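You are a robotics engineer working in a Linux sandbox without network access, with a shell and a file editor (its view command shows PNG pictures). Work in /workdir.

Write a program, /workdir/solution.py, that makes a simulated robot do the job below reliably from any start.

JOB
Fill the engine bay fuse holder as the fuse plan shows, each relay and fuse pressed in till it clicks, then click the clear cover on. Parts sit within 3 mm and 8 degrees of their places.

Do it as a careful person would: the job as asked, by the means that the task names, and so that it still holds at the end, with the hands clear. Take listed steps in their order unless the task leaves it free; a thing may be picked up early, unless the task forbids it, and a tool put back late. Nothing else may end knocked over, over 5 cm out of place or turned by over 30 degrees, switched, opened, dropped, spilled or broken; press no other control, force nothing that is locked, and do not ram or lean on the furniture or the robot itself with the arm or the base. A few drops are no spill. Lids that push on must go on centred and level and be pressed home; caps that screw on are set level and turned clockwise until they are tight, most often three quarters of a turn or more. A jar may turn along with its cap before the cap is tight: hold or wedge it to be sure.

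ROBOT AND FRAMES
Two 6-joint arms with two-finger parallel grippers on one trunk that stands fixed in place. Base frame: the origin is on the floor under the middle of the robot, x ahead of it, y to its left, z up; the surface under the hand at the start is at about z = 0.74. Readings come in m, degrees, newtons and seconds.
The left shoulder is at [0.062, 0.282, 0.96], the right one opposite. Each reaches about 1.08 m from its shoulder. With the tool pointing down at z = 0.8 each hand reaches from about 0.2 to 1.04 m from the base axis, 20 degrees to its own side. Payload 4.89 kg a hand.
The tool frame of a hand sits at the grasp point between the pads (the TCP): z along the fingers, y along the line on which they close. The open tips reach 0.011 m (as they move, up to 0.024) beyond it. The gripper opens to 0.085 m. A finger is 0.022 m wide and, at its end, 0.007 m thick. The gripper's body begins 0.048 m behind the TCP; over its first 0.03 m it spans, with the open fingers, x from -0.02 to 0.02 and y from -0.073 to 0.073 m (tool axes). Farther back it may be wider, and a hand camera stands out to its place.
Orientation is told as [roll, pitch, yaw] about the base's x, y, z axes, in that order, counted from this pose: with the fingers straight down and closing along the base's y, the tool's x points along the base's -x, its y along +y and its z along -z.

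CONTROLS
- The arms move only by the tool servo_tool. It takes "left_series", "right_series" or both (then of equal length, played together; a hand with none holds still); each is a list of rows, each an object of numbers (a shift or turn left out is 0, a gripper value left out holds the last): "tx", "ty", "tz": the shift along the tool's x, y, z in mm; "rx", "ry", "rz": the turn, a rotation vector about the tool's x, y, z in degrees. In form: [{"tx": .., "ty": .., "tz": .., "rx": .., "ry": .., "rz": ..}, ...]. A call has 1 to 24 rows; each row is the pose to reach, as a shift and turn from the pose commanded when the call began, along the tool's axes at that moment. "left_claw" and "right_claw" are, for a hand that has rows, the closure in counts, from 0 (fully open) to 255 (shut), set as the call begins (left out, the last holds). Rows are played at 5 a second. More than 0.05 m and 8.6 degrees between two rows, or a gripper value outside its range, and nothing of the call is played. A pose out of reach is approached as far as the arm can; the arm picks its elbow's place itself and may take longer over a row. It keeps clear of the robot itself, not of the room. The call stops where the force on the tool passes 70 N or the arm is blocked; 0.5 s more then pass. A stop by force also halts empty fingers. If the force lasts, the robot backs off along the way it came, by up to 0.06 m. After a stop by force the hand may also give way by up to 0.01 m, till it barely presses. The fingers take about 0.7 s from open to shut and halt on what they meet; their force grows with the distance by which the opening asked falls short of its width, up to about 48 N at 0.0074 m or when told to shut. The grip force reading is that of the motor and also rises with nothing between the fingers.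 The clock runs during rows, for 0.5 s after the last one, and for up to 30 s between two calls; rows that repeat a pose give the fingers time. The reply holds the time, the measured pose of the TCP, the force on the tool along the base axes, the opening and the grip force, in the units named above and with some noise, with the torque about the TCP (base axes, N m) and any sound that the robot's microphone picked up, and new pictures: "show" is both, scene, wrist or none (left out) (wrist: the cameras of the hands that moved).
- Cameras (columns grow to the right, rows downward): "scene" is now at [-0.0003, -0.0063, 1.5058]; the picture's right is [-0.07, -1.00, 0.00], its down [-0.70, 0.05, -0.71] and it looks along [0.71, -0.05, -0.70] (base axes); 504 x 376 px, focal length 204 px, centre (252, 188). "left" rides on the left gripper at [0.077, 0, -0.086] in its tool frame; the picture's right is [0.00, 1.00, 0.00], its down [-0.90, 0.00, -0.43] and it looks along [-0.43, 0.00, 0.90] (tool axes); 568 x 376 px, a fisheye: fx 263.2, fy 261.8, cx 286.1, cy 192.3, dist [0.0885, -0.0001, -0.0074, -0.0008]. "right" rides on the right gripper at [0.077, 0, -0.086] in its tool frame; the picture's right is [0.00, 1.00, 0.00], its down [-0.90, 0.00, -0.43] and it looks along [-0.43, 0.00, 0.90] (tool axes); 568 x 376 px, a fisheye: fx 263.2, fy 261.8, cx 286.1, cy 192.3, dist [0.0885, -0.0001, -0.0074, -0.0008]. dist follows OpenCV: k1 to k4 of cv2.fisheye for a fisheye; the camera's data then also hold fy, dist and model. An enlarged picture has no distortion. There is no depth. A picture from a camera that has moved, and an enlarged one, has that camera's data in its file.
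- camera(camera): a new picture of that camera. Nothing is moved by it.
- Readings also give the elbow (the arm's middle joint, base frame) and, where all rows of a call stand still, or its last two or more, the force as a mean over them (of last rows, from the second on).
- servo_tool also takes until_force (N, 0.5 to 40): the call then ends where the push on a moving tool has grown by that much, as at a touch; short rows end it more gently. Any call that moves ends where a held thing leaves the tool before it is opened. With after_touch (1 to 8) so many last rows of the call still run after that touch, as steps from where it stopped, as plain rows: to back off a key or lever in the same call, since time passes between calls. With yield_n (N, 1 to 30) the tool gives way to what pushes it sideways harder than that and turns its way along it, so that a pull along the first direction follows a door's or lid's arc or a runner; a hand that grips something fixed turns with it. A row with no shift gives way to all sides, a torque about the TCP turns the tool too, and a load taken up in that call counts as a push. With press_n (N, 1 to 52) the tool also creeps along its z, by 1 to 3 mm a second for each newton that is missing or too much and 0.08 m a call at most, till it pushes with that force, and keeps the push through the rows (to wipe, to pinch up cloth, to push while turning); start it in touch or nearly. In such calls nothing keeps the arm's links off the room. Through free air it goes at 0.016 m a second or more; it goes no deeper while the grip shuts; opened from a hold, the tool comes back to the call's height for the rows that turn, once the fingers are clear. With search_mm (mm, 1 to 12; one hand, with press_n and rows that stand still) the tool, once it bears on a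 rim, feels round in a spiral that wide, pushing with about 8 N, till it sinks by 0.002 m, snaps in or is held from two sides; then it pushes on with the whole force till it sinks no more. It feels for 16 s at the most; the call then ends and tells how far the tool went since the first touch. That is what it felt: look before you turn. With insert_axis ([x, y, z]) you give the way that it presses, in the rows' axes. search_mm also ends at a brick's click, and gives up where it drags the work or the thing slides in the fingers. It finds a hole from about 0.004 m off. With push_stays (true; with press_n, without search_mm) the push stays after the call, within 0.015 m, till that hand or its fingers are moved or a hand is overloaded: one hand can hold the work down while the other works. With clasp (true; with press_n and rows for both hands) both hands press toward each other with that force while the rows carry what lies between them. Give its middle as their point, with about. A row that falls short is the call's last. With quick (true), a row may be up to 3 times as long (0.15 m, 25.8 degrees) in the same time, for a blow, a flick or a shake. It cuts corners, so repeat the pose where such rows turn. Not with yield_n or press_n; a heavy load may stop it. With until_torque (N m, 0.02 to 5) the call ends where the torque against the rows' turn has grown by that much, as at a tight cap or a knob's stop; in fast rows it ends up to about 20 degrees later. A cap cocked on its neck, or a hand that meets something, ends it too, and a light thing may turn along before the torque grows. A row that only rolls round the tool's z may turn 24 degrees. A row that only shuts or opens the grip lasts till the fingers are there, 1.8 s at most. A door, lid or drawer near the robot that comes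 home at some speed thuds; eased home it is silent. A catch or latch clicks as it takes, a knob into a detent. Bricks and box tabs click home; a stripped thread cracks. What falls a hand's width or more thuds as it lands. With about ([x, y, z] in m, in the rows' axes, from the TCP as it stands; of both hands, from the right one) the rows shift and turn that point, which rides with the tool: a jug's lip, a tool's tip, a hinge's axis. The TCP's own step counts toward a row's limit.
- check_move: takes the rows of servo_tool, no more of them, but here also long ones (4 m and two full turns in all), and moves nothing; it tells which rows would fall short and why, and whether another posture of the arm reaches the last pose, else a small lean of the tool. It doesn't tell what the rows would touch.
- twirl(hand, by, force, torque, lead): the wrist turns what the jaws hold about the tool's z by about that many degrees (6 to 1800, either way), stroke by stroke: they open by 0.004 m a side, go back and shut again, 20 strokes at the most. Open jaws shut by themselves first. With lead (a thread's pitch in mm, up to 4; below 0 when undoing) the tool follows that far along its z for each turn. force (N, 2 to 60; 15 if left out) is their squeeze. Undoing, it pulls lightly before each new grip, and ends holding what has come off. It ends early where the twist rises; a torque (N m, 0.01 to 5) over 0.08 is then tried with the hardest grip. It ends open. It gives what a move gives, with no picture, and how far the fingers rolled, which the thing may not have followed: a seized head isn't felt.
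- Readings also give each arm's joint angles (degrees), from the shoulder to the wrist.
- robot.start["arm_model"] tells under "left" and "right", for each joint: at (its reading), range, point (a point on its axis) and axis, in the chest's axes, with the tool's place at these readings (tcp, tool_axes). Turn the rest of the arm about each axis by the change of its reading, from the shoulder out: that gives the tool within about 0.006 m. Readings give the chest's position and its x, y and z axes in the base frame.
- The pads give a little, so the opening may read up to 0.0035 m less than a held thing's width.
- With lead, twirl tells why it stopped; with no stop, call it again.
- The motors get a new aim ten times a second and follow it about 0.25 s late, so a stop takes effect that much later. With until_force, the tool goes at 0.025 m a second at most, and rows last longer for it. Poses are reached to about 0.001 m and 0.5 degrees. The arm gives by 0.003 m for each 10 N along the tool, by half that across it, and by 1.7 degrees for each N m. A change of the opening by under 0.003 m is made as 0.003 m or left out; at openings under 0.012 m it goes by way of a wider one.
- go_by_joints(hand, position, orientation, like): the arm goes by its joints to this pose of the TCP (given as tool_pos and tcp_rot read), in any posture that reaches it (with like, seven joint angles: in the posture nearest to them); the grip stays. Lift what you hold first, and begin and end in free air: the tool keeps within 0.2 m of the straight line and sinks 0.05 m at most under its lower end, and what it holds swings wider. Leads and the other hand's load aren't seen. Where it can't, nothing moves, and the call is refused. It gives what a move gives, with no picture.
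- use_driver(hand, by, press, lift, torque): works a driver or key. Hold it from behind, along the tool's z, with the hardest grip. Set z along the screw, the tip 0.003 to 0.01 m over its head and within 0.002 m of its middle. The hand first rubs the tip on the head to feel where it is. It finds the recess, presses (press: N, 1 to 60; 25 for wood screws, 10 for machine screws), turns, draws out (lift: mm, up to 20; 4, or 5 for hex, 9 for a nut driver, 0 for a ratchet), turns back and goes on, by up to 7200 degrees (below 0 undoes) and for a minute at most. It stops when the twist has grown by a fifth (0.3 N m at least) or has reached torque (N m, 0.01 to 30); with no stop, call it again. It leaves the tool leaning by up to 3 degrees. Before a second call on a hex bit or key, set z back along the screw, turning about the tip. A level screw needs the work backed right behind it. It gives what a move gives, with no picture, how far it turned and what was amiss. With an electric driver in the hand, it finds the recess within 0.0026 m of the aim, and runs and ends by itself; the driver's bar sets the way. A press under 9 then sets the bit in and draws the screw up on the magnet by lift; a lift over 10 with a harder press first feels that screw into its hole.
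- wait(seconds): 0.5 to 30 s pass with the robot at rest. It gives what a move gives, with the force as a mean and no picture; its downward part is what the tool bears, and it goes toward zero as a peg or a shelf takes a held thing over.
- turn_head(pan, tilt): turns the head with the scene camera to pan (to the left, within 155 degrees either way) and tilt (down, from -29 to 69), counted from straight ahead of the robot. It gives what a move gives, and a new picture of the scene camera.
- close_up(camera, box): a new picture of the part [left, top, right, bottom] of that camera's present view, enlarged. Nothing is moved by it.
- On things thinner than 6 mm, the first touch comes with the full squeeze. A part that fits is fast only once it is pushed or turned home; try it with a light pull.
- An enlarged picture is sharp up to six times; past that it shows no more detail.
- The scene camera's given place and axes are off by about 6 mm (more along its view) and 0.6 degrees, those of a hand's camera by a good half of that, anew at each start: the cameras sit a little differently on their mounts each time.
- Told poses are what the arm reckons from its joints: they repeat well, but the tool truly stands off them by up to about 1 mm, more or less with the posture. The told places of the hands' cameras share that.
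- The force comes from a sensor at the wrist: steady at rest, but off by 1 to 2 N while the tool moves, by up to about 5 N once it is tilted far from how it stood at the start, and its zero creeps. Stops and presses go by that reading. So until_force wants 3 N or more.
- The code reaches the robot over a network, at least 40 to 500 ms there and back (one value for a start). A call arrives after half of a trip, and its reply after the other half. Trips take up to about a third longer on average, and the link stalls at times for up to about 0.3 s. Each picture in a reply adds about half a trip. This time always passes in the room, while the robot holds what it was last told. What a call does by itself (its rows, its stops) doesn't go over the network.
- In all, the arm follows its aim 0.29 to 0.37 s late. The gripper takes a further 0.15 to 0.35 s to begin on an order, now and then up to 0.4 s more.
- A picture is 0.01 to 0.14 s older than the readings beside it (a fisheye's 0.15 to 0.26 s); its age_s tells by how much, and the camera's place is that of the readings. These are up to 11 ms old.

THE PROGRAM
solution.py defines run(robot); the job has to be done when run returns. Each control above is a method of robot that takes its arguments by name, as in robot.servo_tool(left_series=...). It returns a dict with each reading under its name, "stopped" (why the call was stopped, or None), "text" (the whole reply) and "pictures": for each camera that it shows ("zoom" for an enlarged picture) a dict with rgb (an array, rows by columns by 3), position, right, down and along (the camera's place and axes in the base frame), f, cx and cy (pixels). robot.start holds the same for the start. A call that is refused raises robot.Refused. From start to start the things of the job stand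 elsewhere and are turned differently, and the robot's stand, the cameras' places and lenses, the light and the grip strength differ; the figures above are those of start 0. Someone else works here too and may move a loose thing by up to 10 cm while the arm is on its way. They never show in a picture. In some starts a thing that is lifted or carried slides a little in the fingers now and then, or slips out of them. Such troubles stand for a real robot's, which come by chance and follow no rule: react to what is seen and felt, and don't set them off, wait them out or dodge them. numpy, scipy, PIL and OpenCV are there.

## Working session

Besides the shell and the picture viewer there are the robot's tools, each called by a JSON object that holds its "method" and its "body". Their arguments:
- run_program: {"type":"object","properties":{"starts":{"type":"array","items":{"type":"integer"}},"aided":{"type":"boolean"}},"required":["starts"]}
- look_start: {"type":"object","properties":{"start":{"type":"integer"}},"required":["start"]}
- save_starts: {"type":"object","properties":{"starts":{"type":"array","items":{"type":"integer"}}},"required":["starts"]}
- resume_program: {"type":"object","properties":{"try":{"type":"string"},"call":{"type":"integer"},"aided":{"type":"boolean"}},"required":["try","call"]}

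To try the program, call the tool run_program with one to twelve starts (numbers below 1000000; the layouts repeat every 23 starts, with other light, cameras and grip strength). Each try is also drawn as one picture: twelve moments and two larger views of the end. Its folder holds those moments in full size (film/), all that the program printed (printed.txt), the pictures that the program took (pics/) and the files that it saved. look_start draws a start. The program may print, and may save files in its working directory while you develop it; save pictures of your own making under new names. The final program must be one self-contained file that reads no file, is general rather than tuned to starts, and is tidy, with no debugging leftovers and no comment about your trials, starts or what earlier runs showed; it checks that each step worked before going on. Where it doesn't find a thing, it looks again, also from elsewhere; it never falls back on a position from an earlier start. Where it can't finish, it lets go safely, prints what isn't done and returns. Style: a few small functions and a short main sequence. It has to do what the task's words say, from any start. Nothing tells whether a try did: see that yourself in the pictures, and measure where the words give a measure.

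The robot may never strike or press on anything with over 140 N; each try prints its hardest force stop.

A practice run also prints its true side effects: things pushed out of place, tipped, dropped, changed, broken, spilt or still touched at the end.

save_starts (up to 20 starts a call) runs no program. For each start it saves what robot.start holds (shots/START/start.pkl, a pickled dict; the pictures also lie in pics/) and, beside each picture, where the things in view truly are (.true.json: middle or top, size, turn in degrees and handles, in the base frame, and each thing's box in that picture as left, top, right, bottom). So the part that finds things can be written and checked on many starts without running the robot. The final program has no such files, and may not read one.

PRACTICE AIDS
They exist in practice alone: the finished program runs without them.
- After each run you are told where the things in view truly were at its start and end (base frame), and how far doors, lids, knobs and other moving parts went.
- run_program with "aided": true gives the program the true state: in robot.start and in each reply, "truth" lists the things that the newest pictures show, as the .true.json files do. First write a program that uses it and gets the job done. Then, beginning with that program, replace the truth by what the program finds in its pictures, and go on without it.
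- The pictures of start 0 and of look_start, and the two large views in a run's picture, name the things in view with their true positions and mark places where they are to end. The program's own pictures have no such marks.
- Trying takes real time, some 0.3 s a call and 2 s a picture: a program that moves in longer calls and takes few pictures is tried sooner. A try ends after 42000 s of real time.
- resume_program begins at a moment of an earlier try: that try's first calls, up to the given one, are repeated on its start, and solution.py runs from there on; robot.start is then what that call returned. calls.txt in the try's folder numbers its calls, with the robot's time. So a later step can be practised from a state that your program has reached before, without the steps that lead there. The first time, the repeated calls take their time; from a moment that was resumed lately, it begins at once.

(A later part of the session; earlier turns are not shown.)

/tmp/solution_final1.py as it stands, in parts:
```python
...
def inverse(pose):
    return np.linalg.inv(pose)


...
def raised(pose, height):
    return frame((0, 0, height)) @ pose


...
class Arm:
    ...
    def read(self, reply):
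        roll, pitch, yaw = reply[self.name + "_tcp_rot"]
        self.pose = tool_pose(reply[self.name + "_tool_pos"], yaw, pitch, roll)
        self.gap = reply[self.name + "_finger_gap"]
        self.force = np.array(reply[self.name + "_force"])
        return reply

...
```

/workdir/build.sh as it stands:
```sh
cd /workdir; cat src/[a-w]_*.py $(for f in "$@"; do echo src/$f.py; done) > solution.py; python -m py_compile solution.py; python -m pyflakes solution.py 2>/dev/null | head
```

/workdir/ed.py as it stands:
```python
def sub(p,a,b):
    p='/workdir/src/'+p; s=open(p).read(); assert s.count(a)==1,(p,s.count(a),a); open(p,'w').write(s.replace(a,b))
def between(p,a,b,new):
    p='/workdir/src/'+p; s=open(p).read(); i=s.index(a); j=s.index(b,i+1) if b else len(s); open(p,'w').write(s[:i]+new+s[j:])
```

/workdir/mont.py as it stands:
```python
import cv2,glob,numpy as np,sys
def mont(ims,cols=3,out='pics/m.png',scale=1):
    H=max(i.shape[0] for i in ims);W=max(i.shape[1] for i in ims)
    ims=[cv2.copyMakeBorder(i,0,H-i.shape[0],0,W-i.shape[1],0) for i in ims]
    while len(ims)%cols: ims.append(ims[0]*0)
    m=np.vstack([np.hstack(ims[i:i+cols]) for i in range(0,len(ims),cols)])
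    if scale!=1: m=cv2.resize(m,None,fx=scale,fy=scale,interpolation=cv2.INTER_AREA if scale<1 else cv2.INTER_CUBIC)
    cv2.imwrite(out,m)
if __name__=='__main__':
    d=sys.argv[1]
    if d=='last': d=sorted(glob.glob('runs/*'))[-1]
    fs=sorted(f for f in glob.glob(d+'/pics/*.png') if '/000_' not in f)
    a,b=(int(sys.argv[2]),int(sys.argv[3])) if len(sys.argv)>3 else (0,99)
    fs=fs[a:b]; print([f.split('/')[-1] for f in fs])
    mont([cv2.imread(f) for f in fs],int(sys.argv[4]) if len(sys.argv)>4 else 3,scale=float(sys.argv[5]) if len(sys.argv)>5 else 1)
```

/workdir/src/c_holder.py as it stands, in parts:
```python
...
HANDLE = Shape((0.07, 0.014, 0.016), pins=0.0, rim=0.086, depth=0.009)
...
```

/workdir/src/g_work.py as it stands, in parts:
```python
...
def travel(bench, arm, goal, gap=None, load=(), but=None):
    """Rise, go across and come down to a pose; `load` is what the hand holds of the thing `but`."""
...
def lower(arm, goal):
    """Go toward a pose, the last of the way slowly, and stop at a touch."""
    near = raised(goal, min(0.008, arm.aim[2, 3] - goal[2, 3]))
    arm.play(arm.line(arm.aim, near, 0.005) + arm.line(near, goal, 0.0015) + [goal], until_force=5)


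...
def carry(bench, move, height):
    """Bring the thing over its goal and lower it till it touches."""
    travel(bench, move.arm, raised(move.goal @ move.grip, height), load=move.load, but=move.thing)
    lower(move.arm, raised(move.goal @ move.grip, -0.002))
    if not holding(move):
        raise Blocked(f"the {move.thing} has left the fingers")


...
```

{"method": "run_program", "body": {"starts": [21,44,57,55], "aided": true}}

```text
start 21: the program ran to its end; ended at 252 s after 120 calls; force stops 0; side effects: none; picture: runs/026_start21/film.png
truly, at the start (base frame, m): black cube relay middle [0.735, -0.375, 0.752], turned -47.0 degrees; black cube relay middle [0.653, -0.29, 0.752], turned 162.0 degrees; grey cube relay middle [0.843, -0.373, 0.752], turned -154.0 degrees; orange cube relay middle [0.734, -0.484, 0.752], turned -98.0 degrees; grey cube relay middle [0.747, -0.271, 0.752], turned 94.0 degrees; orange cube relay middle [0.704, -0.148, 0.752], turned -87.0 degrees; red cartridge fuse middle [0.679, 0.095, 0.748], turned -134.0 degrees; green cartridge fuse middle [0.757, 0.119, 0.748], turned -111.0 degrees; blue cartridge fuse middle [0.62, -0.026, 0.748], turned 126.0 degrees; yellow cartridge fuse middle [0.704, 0.411, 0.748], turned -62.0 degrees; pink cartridge fuse middle [0.693, -0.05, 0.748], turned 119.0 degrees; blue cartridge fuse middle [0.674, 0.175, 0.748], turned 1.0 degrees; green cartridge fuse middle [0.859, 0.34, 0.748], turned -34.0 degrees; pink cartridge fuse middle [0.684, 0.044, 0.748], turned -64.0 degrees; red cartridge fuse middle [0.642, -0.207, 0.748], turned 159.0 degrees; yellow cartridge fuse middle [0.912, 0.102, 0.748], turned 84.0 degrees
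truly, at the end (base frame, m): black cube relay middle [0.735, -0.375, 0.752], turned -47.0 degrees; black cube relay middle [0.653, -0.29, 0.752], turned 162.0 degrees; grey cube relay middle [0.843, -0.373, 0.752], turned -154.0 degrees; orange cube relay middle [0.734, -0.484, 0.752], turned -98.0 degrees; grey cube relay middle [0.747, -0.271, 0.752], turned 94.0 degrees; orange cube relay middle [0.704, -0.148, 0.752], turned -87.0 degrees; red cartridge fuse middle [0.679, 0.095, 0.748], turned -134.0 degrees; green cartridge fuse middle [0.757, 0.119, 0.748], turned -111.0 degrees; blue cartridge fuse middle [0.62, -0.026, 0.748], turned 126.0 degrees; yellow cartridge fuse middle [0.704, 0.411, 0.748], turned -62.0 degrees; pink cartridge fuse middle [0.693, -0.05, 0.748], turned 119.0 degrees; blue cartridge fuse middle [0.674, 0.175, 0.748], turned 1.0 degrees; green cartridge fuse middle [0.859, 0.34, 0.748], turned -34.0 degrees; pink cartridge fuse middle [0.684, 0.044, 0.748], turned -64.0 degrees; red cartridge fuse middle [0.642, -0.207, 0.748], turned 159.0 degrees; yellow cartridge fuse middle [0.912, 0.102, 0.748], turned 84.0 degrees
40: grip - | over - | back - | 0.2
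40: grip - | over - | back - | 4.6
40: grip - | over - | back - | 0.4
40: grip - | over - | back - | 0.1

start 44: the program ran to its end; ended at 265 s after 119 calls; force stops 0; side effects: none; picture: runs/026_start44/film.png
truly, at the start (base frame, m): black cube relay middle [0.735, -0.375, 0.752], turned -47.0 degrees; black cube relay middle [0.653, -0.29, 0.752], turned 162.0 degrees; grey cube relay middle [0.843, -0.373, 0.752], turned -154.0 degrees; orange cube relay middle [0.734, -0.484, 0.752], turned -98.0 degrees; grey cube relay middle [0.747, -0.271, 0.752], turned 94.0 degrees; orange cube relay middle [0.704, -0.148, 0.752], turned -87.0 degrees; red cartridge fuse middle [0.679, 0.095, 0.748], turned -134.0 degrees; green cartridge fuse middle [0.757, 0.119, 0.748], turned -111.0 degrees; blue cartridge fuse middle [0.62, -0.026, 0.748], turned 126.0 degrees; yellow cartridge fuse middle [0.704, 0.411, 0.748], turned -62.0 degrees; pink cartridge fuse middle [0.693, -0.05, 0.748], turned 119.0 degrees; blue cartridge fuse middle [0.674, 0.175, 0.748], turned 1.0 degrees; green cartridge fuse middle [0.859, 0.34, 0.748], turned -34.0 degrees; pink cartridge fuse middle [0.684, 0.044, 0.748], turned -64.0 degrees; red cartridge fuse middle [0.642, -0.207, 0.748], turned 159.0 degrees; yellow cartridge fuse middle [0.912, 0.102, 0.748], turned 84.0 degrees
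truly, at the end (base frame, m): black cube relay middle [0.735, -0.375, 0.752], turned -47.0 degrees; black cube relay middle [0.653, -0.29, 0.752], turned 162.0 degrees; grey cube relay middle [0.843, -0.373, 0.752], turned -154.0 degrees; orange cube relay middle [0.734, -0.484, 0.752], turned -98.0 degrees; grey cube relay middle [0.747, -0.271, 0.752], turned 94.0 degrees; orange cube relay middle [0.704, -0.148, 0.752], turned -87.0 degrees; red cartridge fuse middle [0.679, 0.095, 0.748], turned -134.0 degrees; green cartridge fuse middle [0.757, 0.119, 0.748], turned -111.0 degrees; blue cartridge fuse middle [0.62, -0.026, 0.748], turned 126.0 degrees; yellow cartridge fuse middle [0.704, 0.411, 0.748], turned -62.0 degrees; pink cartridge fuse middle [0.693, -0.05, 0.748], turned 119.0 degrees; blue cartridge fuse middle [0.674, 0.175, 0.748], turned 1.0 degrees; green cartridge fuse middle [0.859, 0.34, 0.748], turned -34.0 degrees; pink cartridge fuse middle [0.684, 0.044, 0.748], turned -64.0 degrees; red cartridge fuse middle [0.642, -0.207, 0.748], turned 159.0 degrees; yellow cartridge fuse middle [0.912, 0.102, 0.748], turned 84.0 degrees
40: grip - | over - | back - | 0.1
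40: grip - | over - | back - | 0.1
40: grip - | over - | back - | -0.1
40: grip - | over - | back - | -0.0

start 57: the program ran to its end; ended at 298 s after 144 calls; force stops 0; side effects: none; picture: runs/026_start57/film.png
truly, at the start (base frame, m): black cube relay middle [0.642, -0.037, 0.752], turned -32.0 degrees; black cube relay middle [0.729, 0.128, 0.752], turned -123.0 degrees; grey cube relay middle [0.757, 0.02, 0.752], turned -175.0 degrees; orange cube relay middle [0.715, -0.13, 0.752], turned 50.0 degrees; grey cube relay middle [0.808, -0.057, 0.752], turned 85.0 degrees; orange cube relay middle [0.725, -0.049, 0.752], turned -163.0 degrees; red cartridge fuse middle [0.791, 0.391, 0.748], turned -80.0 degrees; green cartridge fuse middle [0.795, 0.324, 0.748], turned -133.0 degrees; blue cartridge fuse middle [0.976, 0.32, 0.748], turned 63.0 degrees; yellow cartridge fuse middle [0.657, 0.29, 0.748], turned -15.0 degrees; pink cartridge fuse middle [0.9, 0.465, 0.748], turned 137.0 degrees; blue cartridge fuse middle [0.897, 0.313, 0.748], turned 59.0 degrees; green cartridge fuse middle [0.963, 0.447, 0.748], turned 3.0 degrees; red cartridge fuse middle [0.685, 0.371, 0.748], turned -163.0 degrees; yellow cartridge fuse middle [0.674, 0.468, 0.748], turned 123.0 degrees; pink cartridge fuse middle [0.73, 0.23, 0.748], turned -39.0 degrees
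truly, at the end (base frame, m): black cube relay middle [0.642, -0.037, 0.752], turned -32.0 degrees; black cube relay middle [0.729, 0.128, 0.752], turned -123.0 degrees; grey cube relay middle [0.757, 0.02, 0.752], turned -175.0 degrees; orange cube relay middle [0.715, -0.13, 0.752], turned 50.0 degrees; grey cube relay middle [0.808, -0.057, 0.752], turned 85.0 degrees; orange cube relay middle [0.725, -0.049, 0.752], turned -163.0 degrees; red cartridge fuse middle [0.791, 0.391, 0.748], turned -80.0 degrees; green cartridge fuse middle [0.795, 0.324, 0.748], turned -133.0 degrees; blue cartridge fuse middle [0.976, 0.32, 0.748], turned 63.0 degrees; yellow cartridge fuse middle [0.657, 0.29, 0.748], turned -15.0 degrees; pink cartridge fuse middle [0.9, 0.465, 0.748], turned 137.0 degrees; blue cartridge fuse middle [0.897, 0.313, 0.748], turned 59.0 degrees; green cartridge fuse middle [0.963, 0.447, 0.748], turned 3.0 degrees; pink cartridge fuse middle [0.975, 0.154, 0.748], turned 172.0 degrees; red cartridge fuse middle [0.685, 0.371, 0.748], turned -163.0 degrees; yellow cartridge fuse middle [0.674, 0.468, 0.748], turned 123.0 degrees
40: grip - | over - | back - | 0.3
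40: grip - | over - | back - | 0.5
40: grip - | over - | back - | 0.0
40: grip - | over - | back - | 0.2
40: grip - | over - | back - | 0.1
40: grip - | over - | back - | 0.0

start 55: the program ran to its end; ended at 351 s after 157 calls; force stops 0; side effects: none; picture: runs/026_start55/film.png
truly, at the start (base frame, m): black cube relay middle [0.766, -0.293, 0.752], turned -20.0 degrees; black cube relay middle [0.745, -0.079, 0.752], turned 142.0 degrees; grey cube relay middle [0.714, -0.143, 0.752], turned -94.0 degrees; orange cube relay middle [0.8, -0.359, 0.752], turned -76.0 degrees; grey cube relay middle [0.644, -0.117, 0.752], turned 1.0 degrees; orange cube relay middle [0.678, -0.227, 0.752], turned 110.0 degrees; red cartridge fuse middle [0.728, 0.339, 0.748], turned -27.0 degrees; green cartridge fuse middle [0.826, 0.297, 0.748], turned 20.0 degrees; blue cartridge fuse middle [0.729, 0.042, 0.748], turned 123.0 degrees; yellow cartridge fuse middle [1.005, 0.144, 0.748], turned -119.0 degrees; pink cartridge fuse middle [0.898, 0.435, 0.748], turned 137.0 degrees; blue cartridge fuse middle [0.67, -0.057, 0.748], turned -14.0 degrees; green cartridge fuse middle [0.646, 0.209, 0.748], turned -80.0 degrees; pink cartridge fuse middle [0.934, 0.377, 0.748], turned -157.0 degrees; red cartridge fuse middle [0.815, 0.2, 0.748], turned 56.0 degrees; yellow cartridge fuse middle [0.774, 0.257, 0.748], turned 74.0 degrees
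truly, at the end (base frame, m): black cube relay middle [0.766, -0.293, 0.752], turned -20.0 degrees; black cube relay middle [0.745, -0.079, 0.752], turned 142.0 degrees; grey cube relay middle [0.714, -0.143, 0.752], turned -94.0 degrees; orange cube relay middle [0.8, -0.359, 0.752], turned -76.0 degrees; grey cube relay middle [0.644, -0.117, 0.752], turned 1.0 degrees; orange cube relay middle [0.678, -0.227, 0.752], turned 110.0 degrees; red cartridge fuse middle [0.728, 0.339, 0.748], turned -27.0 degrees; green cartridge fuse middle [0.826, 0.297, 0.748], turned 20.0 degrees; blue cartridge fuse middle [0.729, 0.042, 0.748], turned 123.0 degrees; yellow cartridge fuse middle [1.005, 0.144, 0.748], turned -119.0 degrees; pink cartridge fuse middle [0.898, 0.435, 0.748], turned 137.0 degrees; blue cartridge fuse middle [0.67, -0.057, 0.748], turned -14.0 degrees; green cartridge fuse middle [0.646, 0.209, 0.748], turned -80.0 degrees; pink cartridge fuse middle [0.934, 0.377, 0.748], turned -157.0 degrees; red cartridge fuse middle [0.815, 0.2, 0.748], turned 56.0 degrees; yellow cartridge fuse middle [0.774, 0.257, 0.748], turned 74.0 degrees
8: grip - | over - | back - | 0.7
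8: grip - | over - | back - | 1.1
8: grip - | over - | back - | -0.2
8: grip - | over - | back - | 0.3
8: grip - | over - | back - | 0.0
8: grip - | X the right arm was held up: stopped in row 5 (right hand): the held thing left the tool; the commanded pose is now the measured one
```

```bash
cd /workdir && python - <<'E'
from ed import *
p='src/g_work.py'; s=open(p).read()
old='''    """Bring the thing over its goal and lower it till it touches."""
    travel(bench, move.arm, raised(move.goal @ move.grip, height), load=move.load, but=move.thing)
    lower(move.arm, raised(move.goal @ move.grip, -0.002))
'''
new='''    """Bring the thing over its goal and lower it till it touches; the long cover gets room to tip in the fingers."""
    tool, sag = move.goal @ move.grip, 0.018 if move.thing.shape is HANDLE else 0
    load = [*move.load, *inverse(tool) @ raised(tool, -sag) @ move.load]
    travel(bench, move.arm, raised(tool, height + sag), load=load, but=move.thing)
    lower(move.arm, raised(tool, -0.002))
'''
assert old in s; open(p,'w').write(s.replace(old,new))
E
cat t_real.py; cat t_mock.py | head -80; grep -h THUD runs/*/log.txt | cut -c1-250
```

```text
# replays the planner on the layouts as first surveyed in logged runs
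from t_mock import *
import t_mock
for pat in sys.argv[1:]:
  for name,L in outs(pat):
    e=next(e for e in L if e['tag']=='bench'); b=bench_from(e)
    for a in b.arms: a.pose=a.aim=a.home
    RNG[:]=[np.random.default_rng(0)]; N[0]=0; t=time.time()
    try: seat_all(b); park(b)
    except Blocked as e: print('STOP',e)
    print(name,N[0],round(time.time()-t),'ok' if not b.missing() else ('STUCK',b.holder[1,3],[(u.colour,u.pose[:2,3].round(3).tolist(),round(heading(u.pose[:,0]))) for u in b.loose]),flush=True)
from dev import *
import dev
PLAN='black black grey orange grey orange red green blue yellow pink blue green pink red yellow pink green clear'.split()
def play(self,poses,gap=None,**o):
    for a,b in zip([self.aim]+list(poses),poses): assert distance(a,b)<0.05 and angle(a,b)<8.6,(distance(a,b),angle(a,b))
    self.pose=self.aim=poses[-1]
    if gap is not None: self.gap=max(gap,CUR[0].width) if CUR else gap
    if 'press_n' in o: return dict(stopped=None,text='snap')
    return dict(stopped=None,text='')
Arm.play=play; CUR=[]
def layout(seed):
    rng=np.random.default_rng(seed); b=Bench(NS(start=dev._start,Refused=KeyError)); hy=rng.choice([-0.07,-0.02,0.03,0.08,0.13])
    b.holder=frame((0.864,hy,TABLE)); b.wanted=PLAN
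    while True:
        b.card=frame((rng.uniform(1.0,1.1),hy+rng.uniform(-0.12,0.12),TABLE),rng.uniform(-20,20))
        if clearance(b.card@CARD,b.holder@HOLDER)>0.01: break
    for a in b.arms: a.holder=b.holder; a.pose=a.aim=a.home
    for c in PLAN[::-1][:1]+PLAN[:-1]:
        for _ in range(5000):
            if c=='clear': p=(rng.uniform(0.8,1.0),hy-rng.uniform(0.2,0.45)); att=frame()
            elif SHAPES[c] is RELAY: p=(rng.uniform(0.61,0.87),hy-rng.uniform(-0.05,0.52)); att=frame(roll=90)
            else: p=(rng.uniform(0.63,1.05),hy+rng.uniform(-0.1,0.52)); att=frame(roll=90)
            t=Thing(c,None).resting(p,frame(yaw=rng.uniform(-180,180))@att)
            if clearance(t.boxes(),np.concatenate([b.holder@HOLDER,b.card@CARD]))>0.002 and (not b.loose or clearance(t.boxes(),np.concatenate([u.boxes() for u in b.loose]))>0.015): break
        b.loose.append(t)
    return b,rng
Arm.look=lambda self,p:None; View.covered=lambda *a:None
dev.holder_views=lambda b:[]
def fake_sightings(bench,arm,view,colours,known): return [(Thing(known[0].colour,noisy(known[0].pose)),1)]
dev.sightings=fake_sightings
def noisy(pose):
    if RNG[0].random()<0.7: return pose
    p=pose[:3,3]; return frame(p+[*RNG[0].normal(0,0.0007,2),0],RNG[0].normal(0,1))@frame(-p)@pose
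def fake_inspect(bench,arm,thing):
    if RNG[0].random()<0.7: return
    p=thing.pose[:3,3]; thing.pose=frame(p+[*RNG[0].normal(0,0.0007,2),0],RNG[0].normal(0,1))@frame(-p)@thing.pose
dev.survey=lambda b:None; RNG=[]
old=dev.carry_out; N=[0]
def co(b,m): CUR[:]=[m]; N[0]+=1; r=old(b,m); CUR[:]=[]; return r
dev.carry_out=co
if __name__=='__main__':
  for seed in range(int(sys.argv[1]),int(sys.argv[2])):
    b,rng=layout(seed); RNG[:]=[rng]; N[0]=0; t=time.time()
    try: seat_all(b); park(b)
    except Blocked as e: print('STOP',e)
    print(seed,N[0],round(time.time()-t),'ok' if not b.missing() else ('STUCK',b.holder[1,3],[(u.colour,u.pose[:2,3].round(3).tolist(),round(heading(u.pose[:,0]))) for u in b.loose]),flush=True)
254 l orange I3 22 | s 1.37 | seen 0.7 0 | STOP 262 stopped in row 13 (left hand): the held thing left the tool; | THUD 262 | MISHAP
1863 r blue I11 0 | s 1.24 | seen 0.5 0 | DROP [  -2. -110.   76.] | THUD 1874 | MISHAP
THUD 1124 | stray red None None 1
```

```bash
cd /workdir && python - <<'E'
p='src/g_work.py'; s=open(p).read()
old='''    load = [*move.load, *inverse(tool) @ raised(tool, -sag) @ move.load]
'''
new='''    load = [*move.load, *inverse(move.grip) @ raised(move.thing.solids, -sag)]
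'''
assert old in s; open(p,'w').write(s.replace(old,new))
E
nproc; (python t_real.py '021_start4*' > /tmp/r1.txt 2>&1 & python t_real.py '021_start5[0-3]' > /tmp/r2.txt 2>&1 & python t_real.py '021_start5[4-7]' '024_*' > /tmp/r3.txt 2>&1 & python t_mock.py 0 10 > /tmp/r4.txt 2>&1 & wait); cat /tmp/r[1-4].txt
```

```text
2
021_start46 43 13 ok
021_start47 47 17 ok
021_start48 43 12 ok
021_start49 42 10 ok
021_start50 46 14 ok
021_start51 40 10 ok
021_start52 40 11 ok
021_start53 44 13 ok
021_start54 41 10 ok
021_start55 43 12 ok
021_start56 45 14 ok
021_start57 45 13 ok
024_start13 41 8 ok
024_start21 39 4 ok
0 42 11 ok
1 42 11 ok
2 43 13 ok
3 39 36 ('STUCK', np.float64(0.13), [('clear', [0.819, -0.178], -8), ('red', [0.991, 0.109], -73)])
4 43 6 ok
5 42 7 ok
6 43 6 ok
7 42 5 ok
8 43 6 ok
9 45 6 ok
```

```bash
cd /workdir && sh build.sh x_log && cat t_log.py && cat t_end.py
```

```text
import sys,glob,re
for f in sorted(glob.glob(f'runs/{sys.argv[1]}/log.txt')):
    L=open(f).read().split('\n'); print('==',f[5:-8],len(L))
    for l in L[:int(sys.argv[2]) if len(sys.argv)>2 else 999]:
        l=re.sub(r' \| (off [\d. ]+|short [^|]*)(?= \||$)','',l); l=re.sub(r' +',' ',l)
        m=re.search(r'survey (\d+) of (\d+)',l)
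        odd=('ERR' in l or 'srch' in l or 'p52' in l or 'STOP' in l or 'THUD' in l or ('MISHAP' in l and 'DROP' not in l) or (m and m[1]!=m[2]) or ' R ' in l or ' S ' in l
             or (re.match(r'\d+ [lr] ',l) and 'low' not in l and 'DROP' not in l) or l.startswith('TEXT'))
        if odd: print(l[:170])
import sys,glob,cv2,numpy as np
from mont import mont
ims=[]
for d in sorted(glob.glob(f'runs/{sys.argv[1]}')):
    im=cv2.imread(sorted(glob.glob(d+'/film/*.png'))[-1]); s=1
    g=cv2.blur(im.mean(2),(int(40*s),int(20*s))); r=g[215:250,260:380]; y,x=np.unravel_index(r.argmin(),r.shape); y+=215; x+=260
    c=cv2.resize(im[y-36:y+26,x-48:x+48],(320,207),interpolation=cv2.INTER_CUBIC)
    cv2.putText(c,d.split('start')[1],(4,20),0,0.7,(0,255,255),2); ims.append(c)
print(im.shape); mont(ims,4)
```

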